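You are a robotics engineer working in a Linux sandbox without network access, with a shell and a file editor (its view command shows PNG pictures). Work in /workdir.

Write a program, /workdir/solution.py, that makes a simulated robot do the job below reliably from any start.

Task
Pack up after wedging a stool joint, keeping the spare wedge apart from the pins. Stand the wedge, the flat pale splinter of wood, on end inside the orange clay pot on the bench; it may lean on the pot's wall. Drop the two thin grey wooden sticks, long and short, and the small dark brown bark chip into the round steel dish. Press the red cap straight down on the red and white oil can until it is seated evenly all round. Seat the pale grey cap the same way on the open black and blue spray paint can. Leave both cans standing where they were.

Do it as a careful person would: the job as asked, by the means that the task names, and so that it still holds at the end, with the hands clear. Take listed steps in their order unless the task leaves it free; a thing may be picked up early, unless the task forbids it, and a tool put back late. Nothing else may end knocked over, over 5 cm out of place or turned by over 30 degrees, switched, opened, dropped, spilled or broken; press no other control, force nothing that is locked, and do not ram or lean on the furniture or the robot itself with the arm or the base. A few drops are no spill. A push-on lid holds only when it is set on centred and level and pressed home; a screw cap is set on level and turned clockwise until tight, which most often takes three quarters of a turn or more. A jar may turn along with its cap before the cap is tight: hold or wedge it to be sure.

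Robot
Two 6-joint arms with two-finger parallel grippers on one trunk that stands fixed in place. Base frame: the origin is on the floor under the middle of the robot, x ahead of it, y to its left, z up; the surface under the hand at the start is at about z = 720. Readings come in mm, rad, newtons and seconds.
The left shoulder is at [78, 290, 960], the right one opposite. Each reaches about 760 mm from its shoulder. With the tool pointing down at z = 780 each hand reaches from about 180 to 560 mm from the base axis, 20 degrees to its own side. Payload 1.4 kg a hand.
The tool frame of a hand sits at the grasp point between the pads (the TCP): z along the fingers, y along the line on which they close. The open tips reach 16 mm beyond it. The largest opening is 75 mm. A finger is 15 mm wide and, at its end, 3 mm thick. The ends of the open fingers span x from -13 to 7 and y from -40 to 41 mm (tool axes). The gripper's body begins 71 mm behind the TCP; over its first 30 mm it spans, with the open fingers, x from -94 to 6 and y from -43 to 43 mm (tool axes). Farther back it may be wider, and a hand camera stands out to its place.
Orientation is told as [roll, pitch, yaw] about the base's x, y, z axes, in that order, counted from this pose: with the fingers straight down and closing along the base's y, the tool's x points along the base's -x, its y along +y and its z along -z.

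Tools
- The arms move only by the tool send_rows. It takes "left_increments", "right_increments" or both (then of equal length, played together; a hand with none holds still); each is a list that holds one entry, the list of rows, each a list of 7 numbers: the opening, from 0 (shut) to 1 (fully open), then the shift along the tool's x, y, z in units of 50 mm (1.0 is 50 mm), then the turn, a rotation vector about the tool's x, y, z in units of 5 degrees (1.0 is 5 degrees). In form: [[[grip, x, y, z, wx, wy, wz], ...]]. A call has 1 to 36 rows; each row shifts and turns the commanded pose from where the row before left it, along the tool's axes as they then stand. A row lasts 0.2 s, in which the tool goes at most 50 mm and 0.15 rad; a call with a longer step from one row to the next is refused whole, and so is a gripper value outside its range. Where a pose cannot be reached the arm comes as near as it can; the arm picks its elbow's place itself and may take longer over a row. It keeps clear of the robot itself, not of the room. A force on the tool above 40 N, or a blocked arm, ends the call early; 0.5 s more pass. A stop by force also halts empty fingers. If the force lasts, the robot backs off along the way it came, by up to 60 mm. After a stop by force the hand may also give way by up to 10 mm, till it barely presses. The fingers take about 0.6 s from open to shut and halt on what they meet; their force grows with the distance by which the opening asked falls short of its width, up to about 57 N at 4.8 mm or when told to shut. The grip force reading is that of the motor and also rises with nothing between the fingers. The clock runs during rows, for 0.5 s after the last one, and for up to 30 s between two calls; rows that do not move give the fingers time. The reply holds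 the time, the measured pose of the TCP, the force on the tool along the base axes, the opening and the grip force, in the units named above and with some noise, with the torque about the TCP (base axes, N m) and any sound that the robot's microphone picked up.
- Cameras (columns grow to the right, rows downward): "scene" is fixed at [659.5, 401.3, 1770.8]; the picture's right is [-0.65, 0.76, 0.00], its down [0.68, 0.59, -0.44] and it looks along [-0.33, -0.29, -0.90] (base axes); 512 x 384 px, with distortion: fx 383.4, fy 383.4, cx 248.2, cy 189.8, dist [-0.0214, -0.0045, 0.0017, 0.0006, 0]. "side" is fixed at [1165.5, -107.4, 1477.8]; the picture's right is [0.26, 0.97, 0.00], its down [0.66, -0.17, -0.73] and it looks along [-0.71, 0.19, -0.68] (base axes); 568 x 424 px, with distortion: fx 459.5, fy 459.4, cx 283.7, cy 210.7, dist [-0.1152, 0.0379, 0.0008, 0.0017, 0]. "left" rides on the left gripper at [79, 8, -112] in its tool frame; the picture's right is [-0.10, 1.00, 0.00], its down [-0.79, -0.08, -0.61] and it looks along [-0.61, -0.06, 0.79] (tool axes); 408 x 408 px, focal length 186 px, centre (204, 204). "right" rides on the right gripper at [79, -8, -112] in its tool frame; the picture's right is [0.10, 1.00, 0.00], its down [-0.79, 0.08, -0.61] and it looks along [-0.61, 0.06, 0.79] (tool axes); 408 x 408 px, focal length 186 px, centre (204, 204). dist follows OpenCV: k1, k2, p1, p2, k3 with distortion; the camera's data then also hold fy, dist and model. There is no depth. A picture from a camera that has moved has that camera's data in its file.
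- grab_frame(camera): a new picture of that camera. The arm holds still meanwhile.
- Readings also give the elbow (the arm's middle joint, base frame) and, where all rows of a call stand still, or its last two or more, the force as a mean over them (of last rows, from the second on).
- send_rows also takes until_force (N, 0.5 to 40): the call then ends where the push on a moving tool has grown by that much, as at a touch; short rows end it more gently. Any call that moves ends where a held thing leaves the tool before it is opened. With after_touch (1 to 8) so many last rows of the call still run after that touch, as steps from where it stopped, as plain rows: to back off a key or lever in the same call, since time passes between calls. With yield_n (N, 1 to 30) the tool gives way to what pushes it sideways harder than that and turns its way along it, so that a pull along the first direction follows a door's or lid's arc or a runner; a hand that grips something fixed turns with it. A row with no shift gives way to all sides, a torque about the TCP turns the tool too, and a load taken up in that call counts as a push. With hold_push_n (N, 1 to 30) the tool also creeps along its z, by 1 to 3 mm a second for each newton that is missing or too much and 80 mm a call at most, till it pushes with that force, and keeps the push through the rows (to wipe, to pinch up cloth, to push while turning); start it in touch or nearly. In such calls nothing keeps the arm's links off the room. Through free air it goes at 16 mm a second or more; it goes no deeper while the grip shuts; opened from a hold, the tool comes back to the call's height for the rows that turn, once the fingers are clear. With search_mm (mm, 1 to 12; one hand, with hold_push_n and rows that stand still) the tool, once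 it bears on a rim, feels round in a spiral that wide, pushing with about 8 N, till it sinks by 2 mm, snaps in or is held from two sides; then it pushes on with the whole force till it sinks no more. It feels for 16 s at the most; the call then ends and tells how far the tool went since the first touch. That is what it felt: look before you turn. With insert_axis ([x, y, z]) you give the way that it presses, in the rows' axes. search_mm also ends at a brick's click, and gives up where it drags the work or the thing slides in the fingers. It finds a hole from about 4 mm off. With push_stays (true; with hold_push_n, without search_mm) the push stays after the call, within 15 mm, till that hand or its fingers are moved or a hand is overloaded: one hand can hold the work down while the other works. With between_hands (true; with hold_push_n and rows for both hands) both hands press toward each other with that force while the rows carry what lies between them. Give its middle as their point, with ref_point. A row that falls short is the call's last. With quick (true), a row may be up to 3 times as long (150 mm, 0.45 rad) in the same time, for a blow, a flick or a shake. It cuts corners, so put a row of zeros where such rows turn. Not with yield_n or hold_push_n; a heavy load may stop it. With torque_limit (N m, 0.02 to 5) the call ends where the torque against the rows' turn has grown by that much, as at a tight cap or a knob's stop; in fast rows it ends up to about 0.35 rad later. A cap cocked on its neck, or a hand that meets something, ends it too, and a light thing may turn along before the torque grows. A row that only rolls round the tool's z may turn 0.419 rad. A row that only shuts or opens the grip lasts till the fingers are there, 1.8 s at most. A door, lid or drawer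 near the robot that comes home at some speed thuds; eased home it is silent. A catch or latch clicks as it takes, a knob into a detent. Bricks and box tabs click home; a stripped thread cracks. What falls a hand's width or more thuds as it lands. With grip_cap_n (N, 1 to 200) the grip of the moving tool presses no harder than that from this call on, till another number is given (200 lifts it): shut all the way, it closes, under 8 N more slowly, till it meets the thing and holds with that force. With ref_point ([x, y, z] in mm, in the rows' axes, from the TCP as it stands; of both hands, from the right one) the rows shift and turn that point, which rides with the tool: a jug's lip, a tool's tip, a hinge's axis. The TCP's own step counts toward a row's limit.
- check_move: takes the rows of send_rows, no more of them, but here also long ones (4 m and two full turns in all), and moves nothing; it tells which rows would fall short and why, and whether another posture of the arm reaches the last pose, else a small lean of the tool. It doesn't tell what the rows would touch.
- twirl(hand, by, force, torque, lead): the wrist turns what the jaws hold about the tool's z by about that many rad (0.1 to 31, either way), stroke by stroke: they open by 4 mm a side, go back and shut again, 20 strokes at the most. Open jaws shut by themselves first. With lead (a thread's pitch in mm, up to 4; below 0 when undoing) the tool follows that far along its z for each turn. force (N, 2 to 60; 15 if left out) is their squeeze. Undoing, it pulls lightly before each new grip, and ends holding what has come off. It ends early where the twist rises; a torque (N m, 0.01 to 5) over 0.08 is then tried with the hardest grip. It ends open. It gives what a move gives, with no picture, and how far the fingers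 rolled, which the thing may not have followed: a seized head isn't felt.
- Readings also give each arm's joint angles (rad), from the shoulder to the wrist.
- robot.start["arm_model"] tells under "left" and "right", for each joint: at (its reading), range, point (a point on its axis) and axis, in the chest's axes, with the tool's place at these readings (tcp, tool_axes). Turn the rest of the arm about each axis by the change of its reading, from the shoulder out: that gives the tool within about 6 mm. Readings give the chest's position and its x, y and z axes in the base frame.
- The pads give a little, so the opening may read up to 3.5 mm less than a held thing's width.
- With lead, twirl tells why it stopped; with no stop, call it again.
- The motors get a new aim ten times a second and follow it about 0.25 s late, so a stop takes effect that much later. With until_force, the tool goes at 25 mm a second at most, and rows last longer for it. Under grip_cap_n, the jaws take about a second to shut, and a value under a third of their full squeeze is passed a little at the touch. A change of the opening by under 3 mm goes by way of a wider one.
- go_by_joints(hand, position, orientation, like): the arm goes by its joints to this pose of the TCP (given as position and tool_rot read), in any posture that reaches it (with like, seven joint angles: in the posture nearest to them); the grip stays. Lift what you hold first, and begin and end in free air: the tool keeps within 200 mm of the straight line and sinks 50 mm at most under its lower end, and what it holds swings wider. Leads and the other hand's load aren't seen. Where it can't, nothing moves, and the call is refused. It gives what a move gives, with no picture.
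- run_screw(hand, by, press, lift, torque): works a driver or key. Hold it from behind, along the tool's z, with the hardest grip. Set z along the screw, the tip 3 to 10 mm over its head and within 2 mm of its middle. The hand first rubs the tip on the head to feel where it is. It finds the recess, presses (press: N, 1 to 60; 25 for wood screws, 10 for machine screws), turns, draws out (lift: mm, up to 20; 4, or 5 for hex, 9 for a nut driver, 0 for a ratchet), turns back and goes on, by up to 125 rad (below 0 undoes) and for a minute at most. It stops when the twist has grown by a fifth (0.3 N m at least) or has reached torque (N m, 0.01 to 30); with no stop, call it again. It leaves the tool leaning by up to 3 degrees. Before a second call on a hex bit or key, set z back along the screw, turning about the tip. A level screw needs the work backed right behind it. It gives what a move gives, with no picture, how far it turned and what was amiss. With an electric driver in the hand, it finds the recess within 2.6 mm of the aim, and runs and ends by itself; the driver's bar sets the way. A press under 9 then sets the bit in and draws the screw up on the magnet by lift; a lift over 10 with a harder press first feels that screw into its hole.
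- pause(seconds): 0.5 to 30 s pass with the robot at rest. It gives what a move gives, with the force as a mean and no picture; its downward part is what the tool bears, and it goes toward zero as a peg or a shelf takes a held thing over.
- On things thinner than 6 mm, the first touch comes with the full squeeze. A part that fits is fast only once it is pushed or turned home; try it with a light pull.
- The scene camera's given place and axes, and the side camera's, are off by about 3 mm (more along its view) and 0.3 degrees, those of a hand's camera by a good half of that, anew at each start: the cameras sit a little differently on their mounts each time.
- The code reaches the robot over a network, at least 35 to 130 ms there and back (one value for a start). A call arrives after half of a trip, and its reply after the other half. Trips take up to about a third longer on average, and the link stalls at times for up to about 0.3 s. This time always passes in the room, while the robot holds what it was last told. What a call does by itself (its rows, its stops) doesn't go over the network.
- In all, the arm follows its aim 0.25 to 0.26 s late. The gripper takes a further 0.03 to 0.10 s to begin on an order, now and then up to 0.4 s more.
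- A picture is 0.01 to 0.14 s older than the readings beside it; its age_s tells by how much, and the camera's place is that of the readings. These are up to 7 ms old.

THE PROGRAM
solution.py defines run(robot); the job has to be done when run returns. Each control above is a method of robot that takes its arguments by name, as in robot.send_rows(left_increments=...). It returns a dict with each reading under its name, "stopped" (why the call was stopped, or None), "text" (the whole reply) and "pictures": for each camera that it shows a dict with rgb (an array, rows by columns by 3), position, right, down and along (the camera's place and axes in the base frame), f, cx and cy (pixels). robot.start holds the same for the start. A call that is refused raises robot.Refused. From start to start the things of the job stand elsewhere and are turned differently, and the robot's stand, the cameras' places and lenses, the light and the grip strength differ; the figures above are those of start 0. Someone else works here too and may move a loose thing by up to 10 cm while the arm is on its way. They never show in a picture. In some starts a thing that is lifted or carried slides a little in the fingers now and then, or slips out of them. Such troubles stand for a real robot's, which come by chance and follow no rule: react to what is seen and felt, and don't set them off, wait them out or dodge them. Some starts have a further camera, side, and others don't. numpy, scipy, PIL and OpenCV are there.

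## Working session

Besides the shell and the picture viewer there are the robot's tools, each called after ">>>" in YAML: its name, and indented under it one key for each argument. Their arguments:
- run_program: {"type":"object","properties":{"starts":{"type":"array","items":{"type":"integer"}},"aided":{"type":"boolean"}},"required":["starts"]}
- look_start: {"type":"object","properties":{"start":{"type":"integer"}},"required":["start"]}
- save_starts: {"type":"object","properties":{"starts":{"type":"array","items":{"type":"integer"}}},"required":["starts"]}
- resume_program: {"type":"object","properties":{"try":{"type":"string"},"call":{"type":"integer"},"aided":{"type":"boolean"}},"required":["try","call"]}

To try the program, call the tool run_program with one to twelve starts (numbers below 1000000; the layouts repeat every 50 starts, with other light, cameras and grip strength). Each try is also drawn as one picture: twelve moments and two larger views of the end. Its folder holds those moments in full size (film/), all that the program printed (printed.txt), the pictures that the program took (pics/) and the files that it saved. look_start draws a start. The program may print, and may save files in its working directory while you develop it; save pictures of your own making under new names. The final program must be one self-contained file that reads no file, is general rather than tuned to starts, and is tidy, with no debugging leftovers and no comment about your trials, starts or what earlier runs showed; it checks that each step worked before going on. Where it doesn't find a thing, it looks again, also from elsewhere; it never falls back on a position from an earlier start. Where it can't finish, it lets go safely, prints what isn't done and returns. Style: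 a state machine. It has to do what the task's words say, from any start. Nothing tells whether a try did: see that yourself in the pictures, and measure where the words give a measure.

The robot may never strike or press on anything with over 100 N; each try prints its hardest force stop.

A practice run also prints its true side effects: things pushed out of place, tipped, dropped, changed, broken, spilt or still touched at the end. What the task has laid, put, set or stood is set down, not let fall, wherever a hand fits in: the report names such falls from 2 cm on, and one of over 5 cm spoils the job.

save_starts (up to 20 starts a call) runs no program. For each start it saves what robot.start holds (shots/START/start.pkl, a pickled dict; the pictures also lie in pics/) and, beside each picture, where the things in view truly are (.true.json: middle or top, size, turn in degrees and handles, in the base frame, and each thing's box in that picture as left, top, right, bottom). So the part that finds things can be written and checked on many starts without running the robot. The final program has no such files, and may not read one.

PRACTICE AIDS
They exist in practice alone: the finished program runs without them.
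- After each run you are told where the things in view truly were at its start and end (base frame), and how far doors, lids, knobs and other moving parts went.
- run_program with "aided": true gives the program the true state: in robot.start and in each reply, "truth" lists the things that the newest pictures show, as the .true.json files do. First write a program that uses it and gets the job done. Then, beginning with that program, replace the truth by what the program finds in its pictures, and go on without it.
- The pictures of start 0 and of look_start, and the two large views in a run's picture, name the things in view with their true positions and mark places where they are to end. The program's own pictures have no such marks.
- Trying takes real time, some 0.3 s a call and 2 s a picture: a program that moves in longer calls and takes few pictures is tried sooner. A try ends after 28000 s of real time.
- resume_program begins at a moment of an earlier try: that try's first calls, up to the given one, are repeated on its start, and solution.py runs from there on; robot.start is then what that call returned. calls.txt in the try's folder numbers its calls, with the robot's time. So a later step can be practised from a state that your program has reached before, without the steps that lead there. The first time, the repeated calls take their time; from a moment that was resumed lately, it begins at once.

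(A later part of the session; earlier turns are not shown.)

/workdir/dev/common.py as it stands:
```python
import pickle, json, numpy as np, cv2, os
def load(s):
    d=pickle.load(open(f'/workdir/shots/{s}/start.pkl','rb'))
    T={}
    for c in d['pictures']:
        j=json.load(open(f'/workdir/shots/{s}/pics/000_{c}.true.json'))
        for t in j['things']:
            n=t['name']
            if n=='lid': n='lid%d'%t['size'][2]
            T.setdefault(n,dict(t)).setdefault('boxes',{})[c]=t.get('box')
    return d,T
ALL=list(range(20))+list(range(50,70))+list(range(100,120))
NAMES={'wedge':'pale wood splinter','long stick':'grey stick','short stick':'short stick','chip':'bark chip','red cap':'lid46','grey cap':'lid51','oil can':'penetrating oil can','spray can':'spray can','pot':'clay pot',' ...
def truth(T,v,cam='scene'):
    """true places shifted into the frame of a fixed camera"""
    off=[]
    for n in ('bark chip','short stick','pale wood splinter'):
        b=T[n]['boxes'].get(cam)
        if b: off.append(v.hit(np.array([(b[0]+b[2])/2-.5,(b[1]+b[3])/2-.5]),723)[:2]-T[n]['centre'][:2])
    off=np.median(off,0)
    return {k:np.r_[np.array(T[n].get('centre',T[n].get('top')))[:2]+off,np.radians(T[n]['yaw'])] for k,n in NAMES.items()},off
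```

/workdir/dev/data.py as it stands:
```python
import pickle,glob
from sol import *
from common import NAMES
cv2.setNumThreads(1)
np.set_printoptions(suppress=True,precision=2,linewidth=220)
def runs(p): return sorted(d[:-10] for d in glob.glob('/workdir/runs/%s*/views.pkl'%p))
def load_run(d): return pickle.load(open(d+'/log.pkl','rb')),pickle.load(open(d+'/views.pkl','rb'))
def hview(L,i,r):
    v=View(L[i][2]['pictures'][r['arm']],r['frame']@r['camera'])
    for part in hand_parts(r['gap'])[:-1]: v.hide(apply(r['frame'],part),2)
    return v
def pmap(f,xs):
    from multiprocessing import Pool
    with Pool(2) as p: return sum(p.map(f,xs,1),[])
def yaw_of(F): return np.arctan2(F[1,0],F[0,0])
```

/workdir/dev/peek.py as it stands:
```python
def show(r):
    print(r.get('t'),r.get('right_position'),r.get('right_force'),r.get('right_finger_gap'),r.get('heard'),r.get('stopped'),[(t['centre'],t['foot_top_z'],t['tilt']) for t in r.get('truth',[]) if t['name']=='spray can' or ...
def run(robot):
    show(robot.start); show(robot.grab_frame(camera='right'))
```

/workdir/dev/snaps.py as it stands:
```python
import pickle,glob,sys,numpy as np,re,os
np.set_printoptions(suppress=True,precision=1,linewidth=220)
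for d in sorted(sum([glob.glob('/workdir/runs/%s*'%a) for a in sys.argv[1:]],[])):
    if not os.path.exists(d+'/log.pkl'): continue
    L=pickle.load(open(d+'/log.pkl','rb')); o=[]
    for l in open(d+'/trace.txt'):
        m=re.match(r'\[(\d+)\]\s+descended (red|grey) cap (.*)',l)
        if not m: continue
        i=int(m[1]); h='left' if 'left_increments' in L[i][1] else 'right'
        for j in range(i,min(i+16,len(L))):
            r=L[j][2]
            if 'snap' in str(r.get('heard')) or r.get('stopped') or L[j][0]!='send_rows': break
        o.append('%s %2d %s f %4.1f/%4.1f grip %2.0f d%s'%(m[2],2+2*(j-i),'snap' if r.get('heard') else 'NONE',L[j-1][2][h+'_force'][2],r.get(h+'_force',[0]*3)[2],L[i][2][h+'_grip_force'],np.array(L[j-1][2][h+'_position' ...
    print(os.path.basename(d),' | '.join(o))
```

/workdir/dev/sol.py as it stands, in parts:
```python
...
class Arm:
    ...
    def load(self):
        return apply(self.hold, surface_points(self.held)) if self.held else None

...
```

>>> resume_program:
  try: "035_start10034"
  call: 231
  aided: true

```text
start 10034: the program ran to its end; ended at 483 s after 1 calls; force stops 0; side effects: spray paint/cap is still touched; picture: runs/037_start10034/film.png
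truly, at the start (base frame, mm): pale wood splinter middle [432.0, 59.0, 723.0], turned -35.0 degrees; clay pot top [771.0, 87.0, 728.0], turned 93.0 degrees; short stick middle [599.0, 334.0, 723.0], turned 148.0 degrees; steel parts dish middle [498.0, 195.0, 741.0], turned -85.0 degrees; bark chip middle [536.0, 45.0, 723.0], turned -115.0 degrees; grey stick middle [487.0, 434.0, 723.0], turned 98.0 degrees; penetrating oil can middle [577.0, -157.0, 801.0], turned -164.0 degrees; spray can middle [543.0, -308.0, 809.0], turned -113.0 degrees; lid middle [410.0, -180.0, 746.0], turned -90.0 degrees; lid middle [430.0, -50.0, 743.0], turned -90.0 degrees
truly, at the end (base frame, mm): pale wood splinter middle [739.0, 118.0, 786.0], turned 136.0 degrees; clay pot top [771.0, 87.0, 728.0], turned 93.0 degrees; short stick middle [516.0, 185.0, 740.0], turned -120.0 degrees; steel parts dish middle [498.0, 195.0, 741.0], turned -85.0 degrees; bark chip middle [531.0, 176.0, 737.0], turned -25.0 degrees; grey stick middle [498.0, 219.0, 755.0], turned -118.0 degrees; penetrating oil can middle [576.0, -157.0, 801.0], turned -164.0 degrees; spray can middle [542.0, -309.0, 809.0], turned -112.0 degrees; lid middle [543.0, -309.0, 894.0], turned -110.0 degrees; lid middle [576.0, -157.0, 873.0], turned -113.0 degrees; torch middle [695.0, -480.0, 742.0], turned -90.0 degrees; microfibre cloth middle [491.0, -671.0, 723.0], its own corners [[325.0, -502.0, 722.0], [324.0, -825.0, 725.0], [646.0, -834.0, 724.0], [648.0, -510.0, 723.0]], 100% lying open; wire nut middle [944.0, -345.0, 725.0], turned 110.0 degrees
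482.8 [543.5, -309.4, 887.6] [4.9, -0.1, 6.1] 64.9 None None [([542.0, -309.0, 809.0], [720.0, 899.0], 0), ([543.0, -309.0, 894.0], [868.0, 920.0], 0)]
None None None None None None [([542.0, -309.0, 809.0], [720.0, 899.0], 0), ([543.0, -309.0, 894.0], [868.0, 920.0], 0)]
```

>>> resume_program:
  try: "035_start10034"
  call: 228
  aided: true

```text
start 10034: the program ran to its end; ended at 480 s after 1 calls; force stops 0; side effects: spray paint/cap is still touched; picture: runs/038_start10034/film.png
truly, at the start (base frame, mm): pale wood splinter middle [432.0, 59.0, 723.0], turned -35.0 degrees; clay pot top [771.0, 87.0, 728.0], turned 93.0 degrees; short stick middle [599.0, 334.0, 723.0], turned 148.0 degrees; steel parts dish middle [498.0, 195.0, 741.0], turned -85.0 degrees; bark chip middle [536.0, 45.0, 723.0], turned -115.0 degrees; grey stick middle [487.0, 434.0, 723.0], turned 98.0 degrees; penetrating oil can middle [577.0, -157.0, 801.0], turned -164.0 degrees; spray can middle [543.0, -308.0, 809.0], turned -113.0 degrees; lid middle [410.0, -180.0, 746.0], turned -90.0 degrees; lid middle [430.0, -50.0, 743.0], turned -90.0 degrees
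truly, at the end (base frame, mm): pale wood splinter middle [739.0, 118.0, 786.0], turned 136.0 degrees; clay pot top [771.0, 87.0, 728.0], turned 93.0 degrees; short stick middle [516.0, 185.0, 740.0], turned -120.0 degrees; steel parts dish middle [498.0, 195.0, 741.0], turned -85.0 degrees; bark chip middle [531.0, 176.0, 737.0], turned -25.0 degrees; grey stick middle [498.0, 219.0, 755.0], turned -118.0 degrees; penetrating oil can middle [576.0, -157.0, 801.0], turned -164.0 degrees; spray can middle [542.0, -309.0, 809.0], turned -112.0 degrees; lid middle [543.0, -309.0, 894.0], turned -110.0 degrees; lid middle [576.0, -157.0, 873.0], turned -113.0 degrees; torch middle [695.0, -480.0, 742.0], turned -90.0 degrees; microfibre cloth middle [491.0, -671.0, 723.0], its own corners [[325.0, -502.0, 722.0], [324.0, -825.0, 725.0], [646.0, -834.0, 724.0], [648.0, -510.0, 723.0]], 100% lying open; wire nut middle [944.0, -345.0, 725.0], turned 110.0 degrees
479.8 [544.1, -308.5, 888.6] [0.1, -0.6, 3.0] 65.7 None None [([542.0, -309.0, 809.0], [720.0, 899.0], 0), ([543.0, -309.0, 894.0], [868.0, 920.0], 0)]
None None None None None None [([542.0, -309.0, 809.0], [720.0, 899.0], 0), ([543.0, -309.0, 894.0], [868.0, 920.0], 0)]
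```

>>> resume_program:
  try: "035_start10034"
  call: 227
  aided: true

```text
start 10034: the program ran to its end; ended at 478 s after 1 calls; force stops 0; side effects: none; picture: runs/039_start10034/film.png
truly, at the start (base frame, mm): pale wood splinter middle [432.0, 59.0, 723.0], turned -35.0 degrees; clay pot top [771.0, 87.0, 728.0], turned 93.0 degrees; short stick middle [599.0, 334.0, 723.0], turned 148.0 degrees; steel parts dish middle [498.0, 195.0, 741.0], turned -85.0 degrees; bark chip middle [536.0, 45.0, 723.0], turned -115.0 degrees; grey stick middle [487.0, 434.0, 723.0], turned 98.0 degrees; penetrating oil can middle [577.0, -157.0, 801.0], turned -164.0 degrees; spray can middle [543.0, -308.0, 809.0], turned -113.0 degrees; lid middle [410.0, -180.0, 746.0], turned -90.0 degrees; lid middle [430.0, -50.0, 743.0], turned -90.0 degrees
truly, at the end (base frame, mm): pale wood splinter middle [739.0, 118.0, 786.0], turned 136.0 degrees; clay pot top [771.0, 87.0, 728.0], turned 93.0 degrees; short stick middle [516.0, 185.0, 740.0], turned -120.0 degrees; steel parts dish middle [498.0, 195.0, 741.0], turned -85.0 degrees; bark chip middle [531.0, 176.0, 737.0], turned -25.0 degrees; grey stick middle [498.0, 219.0, 755.0], turned -118.0 degrees; penetrating oil can middle [576.0, -157.0, 801.0], turned -164.0 degrees; spray can middle [542.0, -309.0, 809.0], turned -112.0 degrees; lid middle [542.0, -309.0, 894.0], turned -110.0 degrees; lid middle [576.0, -157.0, 873.0], turned -113.0 degrees; torch middle [695.0, -480.0, 742.0], turned -90.0 degrees; microfibre cloth middle [491.0, -671.0, 723.0], its own corners [[325.0, -502.0, 722.0], [324.0, -825.0, 725.0], [646.0, -834.0, 724.0], [648.0, -510.0, 723.0]], 100%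 lying open; wire nut middle [944.0, -345.0, 725.0], turned 110.0 degrees
477.9 [543.8, -308.4, 889.2] [-1.5, -0.8, 2.1] 70.0 snap None [([542.0, -309.0, 809.0], [720.0, 899.0], 0), ([542.0, -309.0, 894.0], [868.0, 920.0], 0)]
None None None None None None [([542.0, -309.0, 809.0], [720.0, 899.0], 0), ([542.0, -309.0, 894.0], [868.0, 920.0], 0)]
```

```bash
cd /workdir/dev; cat > t57.py <<'E'
from data import *
import re
def one(d):
    L=pickle.load(open(d+'/log.pkl','rb')); o=[('calls',)]*len(L)
    for i,(n,k,r) in enumerate(L):
        if r.get('heard'):
            z=lambda r:tuple(sorted(int(t['centre'][2]) for t in r.get('truth') or [] if t['name']=='lid' and t['centre'][2]>800))
            o.append((str(r['heard']),z(r) if 'snap' in str(r['heard']) else ''))
    return o
print(Counter(pmap(one,runs('01[4-9]')+runs('02')+runs('03[2-4]'))))
L=pickle.load(open('/workdir/runs/028_start74/log.pkl','rb'))
print([l for c in L if c[2].get('heard')=='snap' for l in c[2]['text'].split('\n') if 'snap' in l][:1])
E
./py t57.py; ./py snaps.py 028 | cut -c1-200
```

```text
Counter({('calls',): 13147, ('snap', (873,)): 47, ('snap', (873, 893)): 43, ('thud', ''): 3, ('snap', (873, 894)): 2, ('snap', (896,)): 1})
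['heard: snap']
028_start74 red 22 snap f  9.7/12.0 grip 58 d[-2.7  0.4 -2.2] | grey 22 snap f 11.0/12.6 grip 58 d[-4.1 -1.2 -7.3]
028_start76 red 22 snap f 10.6/12.7 grip 54 d[-2.1 -2.7 -3.7] | grey 22 snap f  9.5/12.3 grip 54 d[-2.   1.5 -4. ]
028_start81 red 22 snap f  8.2/11.0 grip 52 d[-3.8 -0.6 -7.5] | grey 24 snap f  9.5/14.8 grip 52 d[-5.  -1.2 -8.8]
028_start83 red 22 snap f 10.5/12.1 grip 54 d[-1.7 -1.7 -4.1] | grey 22 snap f 10.2/12.6 grip 54 d[-1.9  0.9 -6.5]
028_start9202 red 22 snap f  9.2/12.6 grip 58 d[-5.2 -1.1 -7.9] | grey 24 snap f 12.7/13.7 grip 57 d[-4.2 -0.2 -6.4]
028_start9304 red 24 snap f 11.4/14.0 grip 49 d[-3.5 -0.4 -4.8] | grey 24 snap f 13.4/13.2 grip 48 d[-4.   0.5 -5.7]
```

```bash
cd /workdir/dev; cat > t57.py <<'E'
from data import *
def one(d):
    L=pickle.load(open(d+'/log.pkl','rb')); o=[]
    z=lambda r:sorted((int(t['centre'][2]),t['tilt']) for t in r.get('truth') or [] if t['name']=='lid' and t['centre'][2]>800)
    for i,(n,k,r) in enumerate(L):
        if r.get('heard')=='snap' and z(r)[-1][0]>893:
            o+=[d]+['%d %s %s %s %s %s %s'%(j,L[j][0],L[j][2].get('right_position'),L[j][2].get('right_force'),L[j][2].get('right_finger_gap'),L[j][2].get('heard'),z(L[j][2])) for j in range(i-2,i+4)]
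    return o
print('\n'.join(pmap(one,runs('01[4-9]')+runs('02')+runs('03[2-4]'))))
E
./py t57.py; grep -h "along?" ../runs/*/trace.txt
```

```text
/workdir/runs/015_start17
248 send_rows [548.3, -156.9, 888.9] [-4.9, -1.2, 5.9] 63.5 None [(873, 0), (894, 2)]
249 send_rows [547.9, -156.1, 888.4] [-1.9, 0.3, 9.5] 63.5 None [(873, 0), (894, 2)]
250 send_rows [550.3, -155.6, 888.1] [2.2, 1.1, 10.9] 63.5 snap [(873, 0), (894, 1)]
251 send_rows [552.8, -156.2, 890.9] [0.4, 1.1, 1.2] 63.5 None [(873, 0), (894, 1)]
252 send_rows [552.7, -156.0, 890.9] [2.3, 0.2, 0.1] 75.4 None [(873, 0), (893, 0)]
253 send_rows [550.2, -159.1, 932.4] [-0.5, 0.5, -2.5] 75.4 None [(873, 0), (893, 0)]
/workdir/runs/022_start57
528 send_rows [485.5, -366.1, 943.1] [-0.2, -0.7, 1.1] 72.0 None [(894, 0)]
529 send_rows [486.0, -365.8, 943.0] [-1.8, 0.5, 0.9] 59.6 None [(894, 0)]
530 send_rows [512.5, -369.1, 942.5] [-1.1, -0.9, 11.5] 59.6 snap [(896, 9)]
531 send_rows [515.2, -369.4, 942.7] [-0.7, 0.4, 8.9] 60.8 None [(896, 10)]
532 send_rows [516.2, -369.7, 942.7] [-2.7, -0.2, 8.1] 60.1 None [(896, 10)]
533 send_rows [516.2, -369.8, 942.9] [-1.5, 0.7, 9.5] 59.8 None [(896, 10)]
/workdir/runs/027_start4159
181 send_rows [541.9, -304.6, 883.0] [-0.2, -0.2, 10.8] 63.9 None [(873, 0), (894, 4)]
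182 send_rows [541.7, -306.0, 882.1] [-2.0, 0.1, 11.5] 63.9 None [(873, 0), (894, 4)]
183 send_rows [541.4, -306.4, 881.3] [-5.9, 0.1, 13.5] 63.9 snap [(873, 0), (894, 2)]
184 send_rows [544.8, -305.3, 884.4] [-2.4, -0.4, -2.8] 63.9 None [(873, 0), (894, 2)]
185 send_rows [543.8, -305.7, 883.6] [-3.3, 0.8, -1.0] 68.3 None [(873, 0), (893, 0)]
186 send_rows [543.0, -305.0, 883.9] [-4.3, 0.7, -1.1] 74.2 None [(873, 0), (893, 0)]
[168]    along? 9384 0.93
[196]    along? 9674 0.22
[215]    along? 10630 0.23
[246]    along? 10252 0.07
[303]    along? 10173 0.07
[333]    along? 10635 0.20
```

```bash
cd /workdir; cat > solution.py <<'E'
import sys; sys.path.insert(0,'/workdir/dev')
from peek import show
import numpy as np
from scipy.spatial.transform import Rotation
def run(robot):
    r=robot.start; R=Rotation.from_euler('xyz',r['right_tool_rot']).as_matrix()@np.diag([-1,1,-1.])
    def up(d,n=4): show(robot.send_rows(right_increments=[[[0,*(R.T@[0,0,d/50/n]),0,0,0]]*n]))
    up(30); up(-30)
    for i in range(4): up(-4,1)
    up(50,8); show(robot.pause(seconds=3)); up(-34,8)
E
```

```text
(no output)
```

>>> resume_program:
  try: "035_start10034"
  call: 231
  aided: true

```text
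start 10034: the program ran to its end; ended at 497 s after 9 calls; force stops 0; side effects: spray paint/cap is still touched; picture: runs/040_start10034/film.png
truly, at the start (base frame, mm): pale wood splinter middle [432.0, 59.0, 723.0], turned -35.0 degrees; clay pot top [771.0, 87.0, 728.0], turned 93.0 degrees; short stick middle [599.0, 334.0, 723.0], turned 148.0 degrees; steel parts dish middle [498.0, 195.0, 741.0], turned -85.0 degrees; bark chip middle [536.0, 45.0, 723.0], turned -115.0 degrees; grey stick middle [487.0, 434.0, 723.0], turned 98.0 degrees; penetrating oil can middle [577.0, -157.0, 801.0], turned -164.0 degrees; spray can middle [543.0, -308.0, 809.0], turned -113.0 degrees; lid middle [410.0, -180.0, 746.0], turned -90.0 degrees; lid middle [430.0, -50.0, 743.0], turned -90.0 degrees
truly, at the end (base frame, mm): pale wood splinter middle [739.0, 118.0, 786.0], turned 136.0 degrees; clay pot top [771.0, 87.0, 728.0], turned 93.0 degrees; short stick middle [516.0, 185.0, 740.0], turned -120.0 degrees; steel parts dish middle [498.0, 195.0, 741.0], turned -85.0 degrees; bark chip middle [531.0, 176.0, 737.0], turned -25.0 degrees; grey stick middle [498.0, 219.0, 755.0], turned -118.0 degrees; penetrating oil can middle [576.0, -157.0, 801.0], turned -164.0 degrees; spray can middle [509.0, -308.0, 815.0], turned -109.0 degrees; lid middle [543.0, -307.0, 893.0], turned -107.0 degrees; lid middle [576.0, -157.0, 873.0], turned -113.0 degrees; torch middle [695.0, -480.0, 742.0], turned -90.0 degrees; microfibre cloth middle [491.0, -671.0, 723.0], its own corners [[325.0, -502.0, 722.0], [324.0, -825.0, 725.0], [646.0, -834.0, 724.0], [648.0, -510.0, 723.0]], 100% lying open; wire nut middle [944.0, -345.0, 725.0], turned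 110.0 degrees
484.2 [525.4, -309.1, 890.8] [-3.9, 0.8, -0.8] 64.9 None None [([517.0, -308.0, 812.0], [719.0, 905.0], 5), ([525.0, -308.0, 896.0], [867.0, 926.0], 5)]
485.6 [531.7, -309.4, 889.5] [3.9, 0.0, 9.5] 64.9 None None [([521.0, -308.0, 812.0], [719.0, 906.0], 7), ([531.0, -308.0, 897.0], [866.0, 927.0], 7)]
486.4 [535.5, -309.4, 889.9] [1.9, 0.8, 9.0] 64.6 None None [([523.0, -308.0, 813.0], [718.0, 907.0], 8), ([536.0, -308.0, 897.0], [865.0, 928.0], 8)]
487.2 [537.9, -309.7, 889.7] [2.6, -0.1, 9.9] 65.2 None None [([525.0, -308.0, 813.0], [718.0, 908.0], 9), ([538.0, -308.0, 897.0], [865.0, 929.0], 9)]
488.0 [541.0, -309.7, 889.5] [0.0, 0.4, 10.2] 65.1 None None [([527.0, -308.0, 814.0], [718.0, 909.0], 10), ([542.0, -308.0, 897.0], [864.0, 930.0], 10)]
488.8 [544.6, -310.1, 889.5] [0.8, 0.0, 10.6] 65.1 None None [([529.0, -308.0, 814.0], [718.0, 910.0], 11), ([546.0, -308.0, 897.0], [863.0, 931.0], 11)]
491.0 [523.9, -308.1, 898.5] [-7.1, 0.3, -2.8] 65.1 None None [([499.0, -308.0, 824.0], [725.0, 922.0], 18), ([526.0, -307.0, 904.0], [866.0, 942.0], 18)]
494.6 [524.1, -308.1, 898.5] [-5.1, 0.6, -2.0] 65.1 None None [([500.0, -308.0, 824.0], [725.0, 922.0], 18), ([526.0, -307.0, 904.0], [866.0, 942.0], 18)]
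496.8 [539.4, -309.6, 887.1] [3.9, 0.0, 6.2] 65.1 None None [([509.0, -308.0, 815.0], [716.0, 914.0], 23), ([543.0, -307.0, 893.0], [853.0, 933.0], 23)]
```

```bash
cd /workdir/dev; wc -l src/*; grep -n "yaw % 180" src/*.py; cat src/6_job.py
```

```text
  215 src/1_base.py
  393 src/2_see.py
  283 src/3_arm.py
  296 src/4_plan.py
  191 src/5_eyes.py
  357 src/6_job.py
 1735 total
src/4_plan.py:126:    return [(pinch(share * reach, yaw, tilt), 2 * abs(share) + 2.5 * bool(yaw % 180) + bool(yaw % 90) + abs(tilt) / 25)
# ---------------------------------------------------------------- the job

class State(Enum):
    SURVEY = auto()
    CHECK = auto()
    SELECT = auto()
    SEARCH = auto()
    APPROACH = auto()
    GRASP = auto()
    CARRY = auto()
    GAUGE = auto()
    PLACE = auto()
    PRESS = auto()
    LAY_DOWN = auto()
    RECOVER = auto()
    GIVE_UP = auto()
    END = auto()


class Job:
    """The state machine. Each state is a method that does one step and gives the next state."""
    TRIES = 7

    def __init__(self, robot):
        self.robot = robot
        self.arms = [Arm(robot, name) for name in SIDES]
        self.workspace = Workspace()
        self.places = self.workspace.places
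        self.planner = Planner(self.workspace, self.arms)
        self.eyes = Eyes(robot, self.workspace, self.arms)
        self.todo, self.done = list(GOAL_OF), []
        self.tries, self.alarms, self.setbacks = Counter(), Counter(), defaultdict(list)
        self.arm, self.plan, self.placing = self.arms[0], None, None
        self.way_back = None         # where the hand came from, while it is down among the things
        self.dish_before = None      # how the dish looked before the present thing was taken
        self.gone_from_hand = False  # whether the present thing may have got to its goal

    def run(self):
        state = State.SURVEY
        while state is not State.END:
            state = self.step(state)
        for name in GOAL_OF:
            if name not in self.done:
                print(f"Not done: {name} to {GOAL_OF[name]}.", *self.setbacks[name][-1:])

    def step(self, state):
        try:
            return getattr(self, state.name.lower())()
        except Disturbance as disturbance:
            print(f"{self.name}: {disturbance}")
            self.tries[self.name] -= 1
            return State.SURVEY
        except (Setback, self.robot.Refused) as setback:
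            print(f"{self.name}: {setback}")
            self.setbacks[self.name].append(setback)
            return State.RECOVER if len(self.setbacks[self.name]) < 2 * self.TRIES else State.GIVE_UP

    @property
    def name(self):
        return self.todo[0]

    @property
    def goal(self):
        return GOAL_OF[self.name]

    def missing(self):
        """The things that should be on the bench, but whose places are not known."""
        elsewhere = self.done + ([self.name] if self.arm.held or self.gone_from_hand else [])
        return [name for name in Finder.SURE if name not in elsewhere and name not in self.places]

    # ------------------------------------------------------------ moves that several states make

    def watch(self):
        """Stop the step if anything has been moved since the last survey."""
        for name in self.eyes.moved(self.eyes.fixed_view("scene")):
            self.alarms[self.name, name] += 1
            if self.alarms[self.name, name] <= 2:
                raise Disturbance(f"the {name} has moved")

    def go(self, arm, goal):
        """Travel to a pose, and see shortly before it and there that all things have kept their places."""
        path = self.workspace.route(arm, goal)
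        far = length(arm.model.frame_at(path)[:, :3, 3] - goal[:3, 3]) > 130
        for leg in np.split(path, np.flatnonzero(far)[-1:] + 1):
            arm.follow(leg)
            self.watch()

    def park(self, arms):
        for arm in arms:
            rest = offset(REST * (1, arm.side, 1)) @ tilted(12 * DEG)
            if not is_near(rest, arm.frame, 45, 20 * DEG):
                arm.follow(self.workspace.route(arm, rest))

    def descend(self, choice):
        """Go down in stages, so as to press but little on what may be in the way. Tells whether it got there."""
        self.way_back = choice.entry
        for goal in map(choice.part_way, (0.4, 0.7, 1)):
            self.arm.move(goal, speed=0.3, free=False)
            if self.arm.frame[2, 3] > goal[2, 3] + 8:
                self.planner.failed.append(choice.tool)
                return False
        return True

    def back_out(self):
        goal, self.way_back = self.way_back, None
        if goal is not None:
            self.arm.move(goal, free=False)

    def let_go(self, steps=(4, 10)):
        arm = self.arm
        self.places[arm.held], arm.held = arm.frame @ arm.hold, None
        for opening in arm.gap + np.array(steps):
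            arm.grip(min(opening, FULL_GAP))
        self.back_out()

    def aim(self):
        self.placing = self.planner.placing(self.arm, self.name, self.arm.hold)
        if self.placing.cost == np.inf:
            raise Setback(f"the {self.goal} cannot be reached with this grip")

    def is_at_goal(self, released):
        """Look for the thing at its goal. A wedge that was let go of in the pot may stand hidden by the near wall."""
        eyes, overview = self.eyes, self.workspace.overview
        if self.goal == "dish":
            return eyes.shows_piece_in_dish(self.name, self.dish_before)
        if self.name in CAN_OF:
            return any(eyes.shows_cap_on_can(self.name, view) for view in chain([overview], eyes.further_views()))
        if eyes.shows_wedge_in_pot(overview):
            return True
        self.arm.follow(self.workspace.route(self.arm, self.planner.facing_pot(self.arm)))
        if eyes.shows_wedge_in_pot(eyes.hand_view(self.arm)):
            return True
        return released and Finder(overview, self.places).find(self.name, []) is None

    def let_cap_settle(self):
        """Let go of the cap on its can and grip it anew, so that it is level even if it has turned in the fingers."""
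        arm = self.arm
        arm.grip(min(arm.gap + 5, FULL_GAP))
        arm.shut_on(self.name)
        arm.check_grip()
        arm.hold = inv(arm.frame) @ seat_on(self.goal, self.places[self.goal])

    def can_comes_along(self):
        """Lift the cap a little and set it back. Tells whether its can went with it."""
        arm = self.arm
        seated, before = arm.frame, self.eyes.glance(arm)
        arm.move(offset(12 * Z) @ seated, speed=0.2, free=False)
        after = self.eyes.glance(arm)
        arm.move(seated, speed=0.2, free=False)
        return self.eyes.shows_no_change(self.goal, before, after)

    # ------------------------------------------------------------ the states

    def survey(self):
        """With the arms out of the way, see where everything is."""
        self.park(self.arms)
        view, before = self.eyes.fixed_view("scene"), dict(self.places)
        moved = self.eyes.moved(self.eyes.without(view, [self.name] if self.gone_from_hand else []))
        for name in moved:
            del self.places[name]
        self.workspace.overview = view
        sought = self.missing()
        self.eyes.locate(sought, view)
        if sought:
            views = list(self.eyes.further_views())
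            for other in views:
                self.eyes.locate(self.missing(), other)
            for name in set(moved) & set(self.missing()) & set(GOAL_OF.values()):
                self.places[name] = fit_on_bench(name, before[name], [self.eyes.without(view, self.places)], 110)[0]
            if set(CANS) & set(sought) and set(CANS) <= set(self.places) and not set(CAN_OF) & set(self.done):
                self.eyes.tell_cans_apart([view] + views)
        for name in set(self.done) & set(before):
            if GOAL_OF[name] in moved:
                self.places[name] = self.places[GOAL_OF[name]] @ inv(before[GOAL_OF[name]]) @ before[name]
        return State.CHECK if self.gone_from_hand else State.SELECT

    def check(self):
        """See whether the thing has got to its goal. A cap that has only fallen onto its can must be taken anew."""
        released_at, self.gone_from_hand = self.places.pop(self.name, None), False
        if self.goal not in self.places or not self.is_at_goal(released_at is not None):
            raise Setback(f"it is not seen at the {self.goal}")
        if released_at is not None:
            self.places[self.name] = released_at
        elif self.name in CAN_OF:
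            self.places[self.name] = seat_on(self.goal, self.places[self.goal])
            if "snap" not in self.arm.sounds:
                raise Setback("it lies loose on its can")
        if self.goal == "pot" and self.eyes.shows_wedge_slid_down():
            print("Not done: the wedge has slid down inside the pot, where no hand can stand it up again.")
        self.done.append(self.todo.pop(0))
        return State.SELECT

    def select(self):
        """Decide what to go on with."""
        if not self.todo:
            return State.END
        self.tries[self.name] += 1
        if self.tries[self.name] > self.TRIES:
            if self.arm.held:
                return State.LAY_DOWN
            self.todo.pop(0)
            return State.SELECT
        if any(name == self.name or name in GOAL_OF.values() for name in self.missing()):
            return State.SEARCH
        return State.CARRY if self.arm.held else State.APPROACH

    def search(self):
        """Look for what is missing with the hands' cameras, from all over the bench."""
        for (x, y, yaw), arm in product(LOOKOUTS, self.arms):
            if self.missing():
                self.go(arm, offset((x, y * arm.side, 1000)) @ about(Z, yaw * arm.side) @ tilted(5 * DEG))
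                self.eyes.locate(self.missing(), self.eyes.hand_view(arm))
                self.park([arm])
        for name in {self.name, self.goal} & set(self.missing()):
            self.tries[self.name] += 2
            raise Setback(f"the {name} is not found")
        return State.CARRY if self.arm.held else State.APPROACH

    def approach(self):
        """Go over the thing and make sure of it from close by."""
        if self.goal == "dish":
            self.dish_before = self.eyes.dish_floor()
        for _ in range(3):
            self.plan = self.planner.plan(self.name)
            self.arm, before = self.plan.arm, self.places[self.name]
            self.park(set(self.arms) - {self.arm})
            self.arm.opening = opening_for(self.name)
            self.go(self.arm, self.plan.taking.entry)
            self.eyes.confirm(self.name, self.eyes.hand_view(self.arm), search=True)
            taking = self.planner.taking(self.arm, self.name, self.plan.grip)
            if taking.cost < np.inf and is_near(self.places[self.name], before, 8, 10 * DEG):
                self.plan.taking = taking
                return State.GRASP
        raise Setback("it does not keep its place")

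    def grasp(self):
        """Lower the fingers round the thing, shut them, lift it and feel that it has come along."""
        arm, name, taking = self.arm, self.name, self.plan.taking
        if not is_near(taking.entry, arm.frame, 15, 3 * DEG):
            self.go(arm, taking.entry)
        self.way_back, before = taking.entry, self.places[name]
        arm.move(offset((16 if name in FLATS else 46) * Z) @ taking.tool)
        self.eyes.refine(name, self.eyes.hand_view(arm))
        shift = self.places[name][:3, 3] - before[:3, 3] - 2 * Z * (name in FLATS)
        arm.move(offset(shift) @ taking.tool, speed=0.3, free=False)
        arm.shut_on(name)
        hold, place = inv(self.plan.grip), self.places.pop(name)
        if not arm.has_hold_of(name) or arm.gap > opening_for(name) - 4:
            raise Setback("the fingers have missed it")
        hold[[0, 2], 3] = (inv(arm.frame) @ place)[[0, 2], 3]
        arm.held, arm.hold, arm.sounds = name, hold, ""
        self.back_out()
        return State.LAY_DOWN if self.plan.stopover else State.CARRY

    def carry(self):
        """Bring the thing over its goal, and make sure of both from close by."""
        arm = self.arm
        self.aim()
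        self.go(arm, self.planner.facing_pot(arm) if self.goal == "pot" else self.placing.entry)
        for _ in range(3):
            self.eyes.confirm(self.goal, self.eyes.hand_view(arm))
            self.aim()
            settled = is_near(self.placing.entry, arm.frame, 6, 3 * DEG)
            self.go(arm, self.placing.entry)
            if settled or self.name in FLATS:
                break
        return {"pot": State.GAUGE, "dish": State.PLACE}.get(self.goal, State.PRESS)

    def gauge(self):
        """Dip the wedge's free end into the pot to see whether it has turned in the fingers, and aim anew."""
        arm, self.way_back = self.arm, self.placing.entry
        arm.move(self.placing.part_way(0.3), free=False)
        self.eyes.gauge_wedge(arm)
        self.back_out()
        self.aim()
        self.go(arm, self.placing.entry)
        return State.PLACE

    def place(self):
        """Set the thing down in the dish or the pot. The wedge keeps its lean best if it is let go of at once."""
        if not self.descend(self.placing) and self.arm.height_of_load() > 50:
            raise Setback(f"its way into the {self.goal} is blocked")
        self.gone_from_hand = True
        self.let_go(steps=[18] if self.goal == "pot" else [4, 10])
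        return State.SURVEY

    def press(self):
        """Set the cap on its can and push it straight down, harder and harder, till it snaps home."""
        arm = self.arm
        if not self.descend(self.placing):
            self.way_back = offset(SEAT_DEPTH * Z) @ self.placing.entry
            raise Setback("it does not come down to its seat")
        self.let_cap_settle()
        angles = arm.angles
        with suppress(Setback):
            for force in range(4, 23, 2):
                arm.press(angles, force)
                if "snap" in arm.sounds:
                    break
        arm.press(angles, 0)
        arm.check_grip()
        if "snap" not in arm.sounds and not self.can_comes_along():
            raise Setback("it did not snap home")
        self.gone_from_hand = True
        self.let_go()
        return State.SURVEY

    def lay_down(self):
        """Set the thing down on a free spot of the bench, to take it anew or to leave it there."""
        arm, spots = self.arm, self.workspace.free_spots(self.name)
        choices = [self.plan.stopover] if self.plan.stopover else []
        for spots, costs in choices + [(spots, length(spots[:, :2, 3] - (420, 200 * arm.side)) / 100)]:
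            laying = self.planner.laying(arm, self.name, arm.hold, spots, costs)
            if laying.cost < np.inf:
                self.plan.stopover = None
                self.go(arm, laying.entry)
                spot = laying.tool @ arm.hold
                self.eyes.hand_view(arm)
                laying.tool = spot @ inv(arm.hold)
                self.descend(laying)
                self.let_go()
                self.places[self.name] = spot
                return State.SURVEY
        raise Setback("there is no free spot to lay it down")

    def recover(self):
        """After a setback, free the hand. Every other time, what it holds is laid down and taken anew."""
        arm = self.arm
        if arm.held:
            arm.grip(0)
            self.gone_from_hand = not arm.has_hold_of(arm.held)
            if self.gone_from_hand:
                arm.held = None
        elif self.plan:
            self.planner.failed.append(self.plan.taking.tool)
            arm.grip(min(arm.gap + 12, opening_for(self.name)))
        self.back_out()
        return State.LAY_DOWN if arm.held and len(self.setbacks[self.name]) % 2 == 0 else State.SURVEY

    def give_up(self):
        """Leave the hands empty and clear, as far as that can be done."""
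        arm = self.arm
        if arm.held:
            with suppress(Setback, self.robot.Refused):
                lowered = offset(-arm.height_of_load() * Z) @ arm.frame
                path = arm.model.solve(straight_line(arm.frame, lowered), arm.angles)[0]
                self.way_back = arm.frame
                arm.follow(path[np.minimum.accumulate(self.workspace.clearance(arm, path, arm.gap, arm.load)[0]) > 5])
            with suppress(Setback, self.robot.Refused):
                self.let_go()
        with suppress(Setback, self.robot.Refused):
            self.park(self.arms)
        return State.END


def run(robot):
    Job(robot).run()
```

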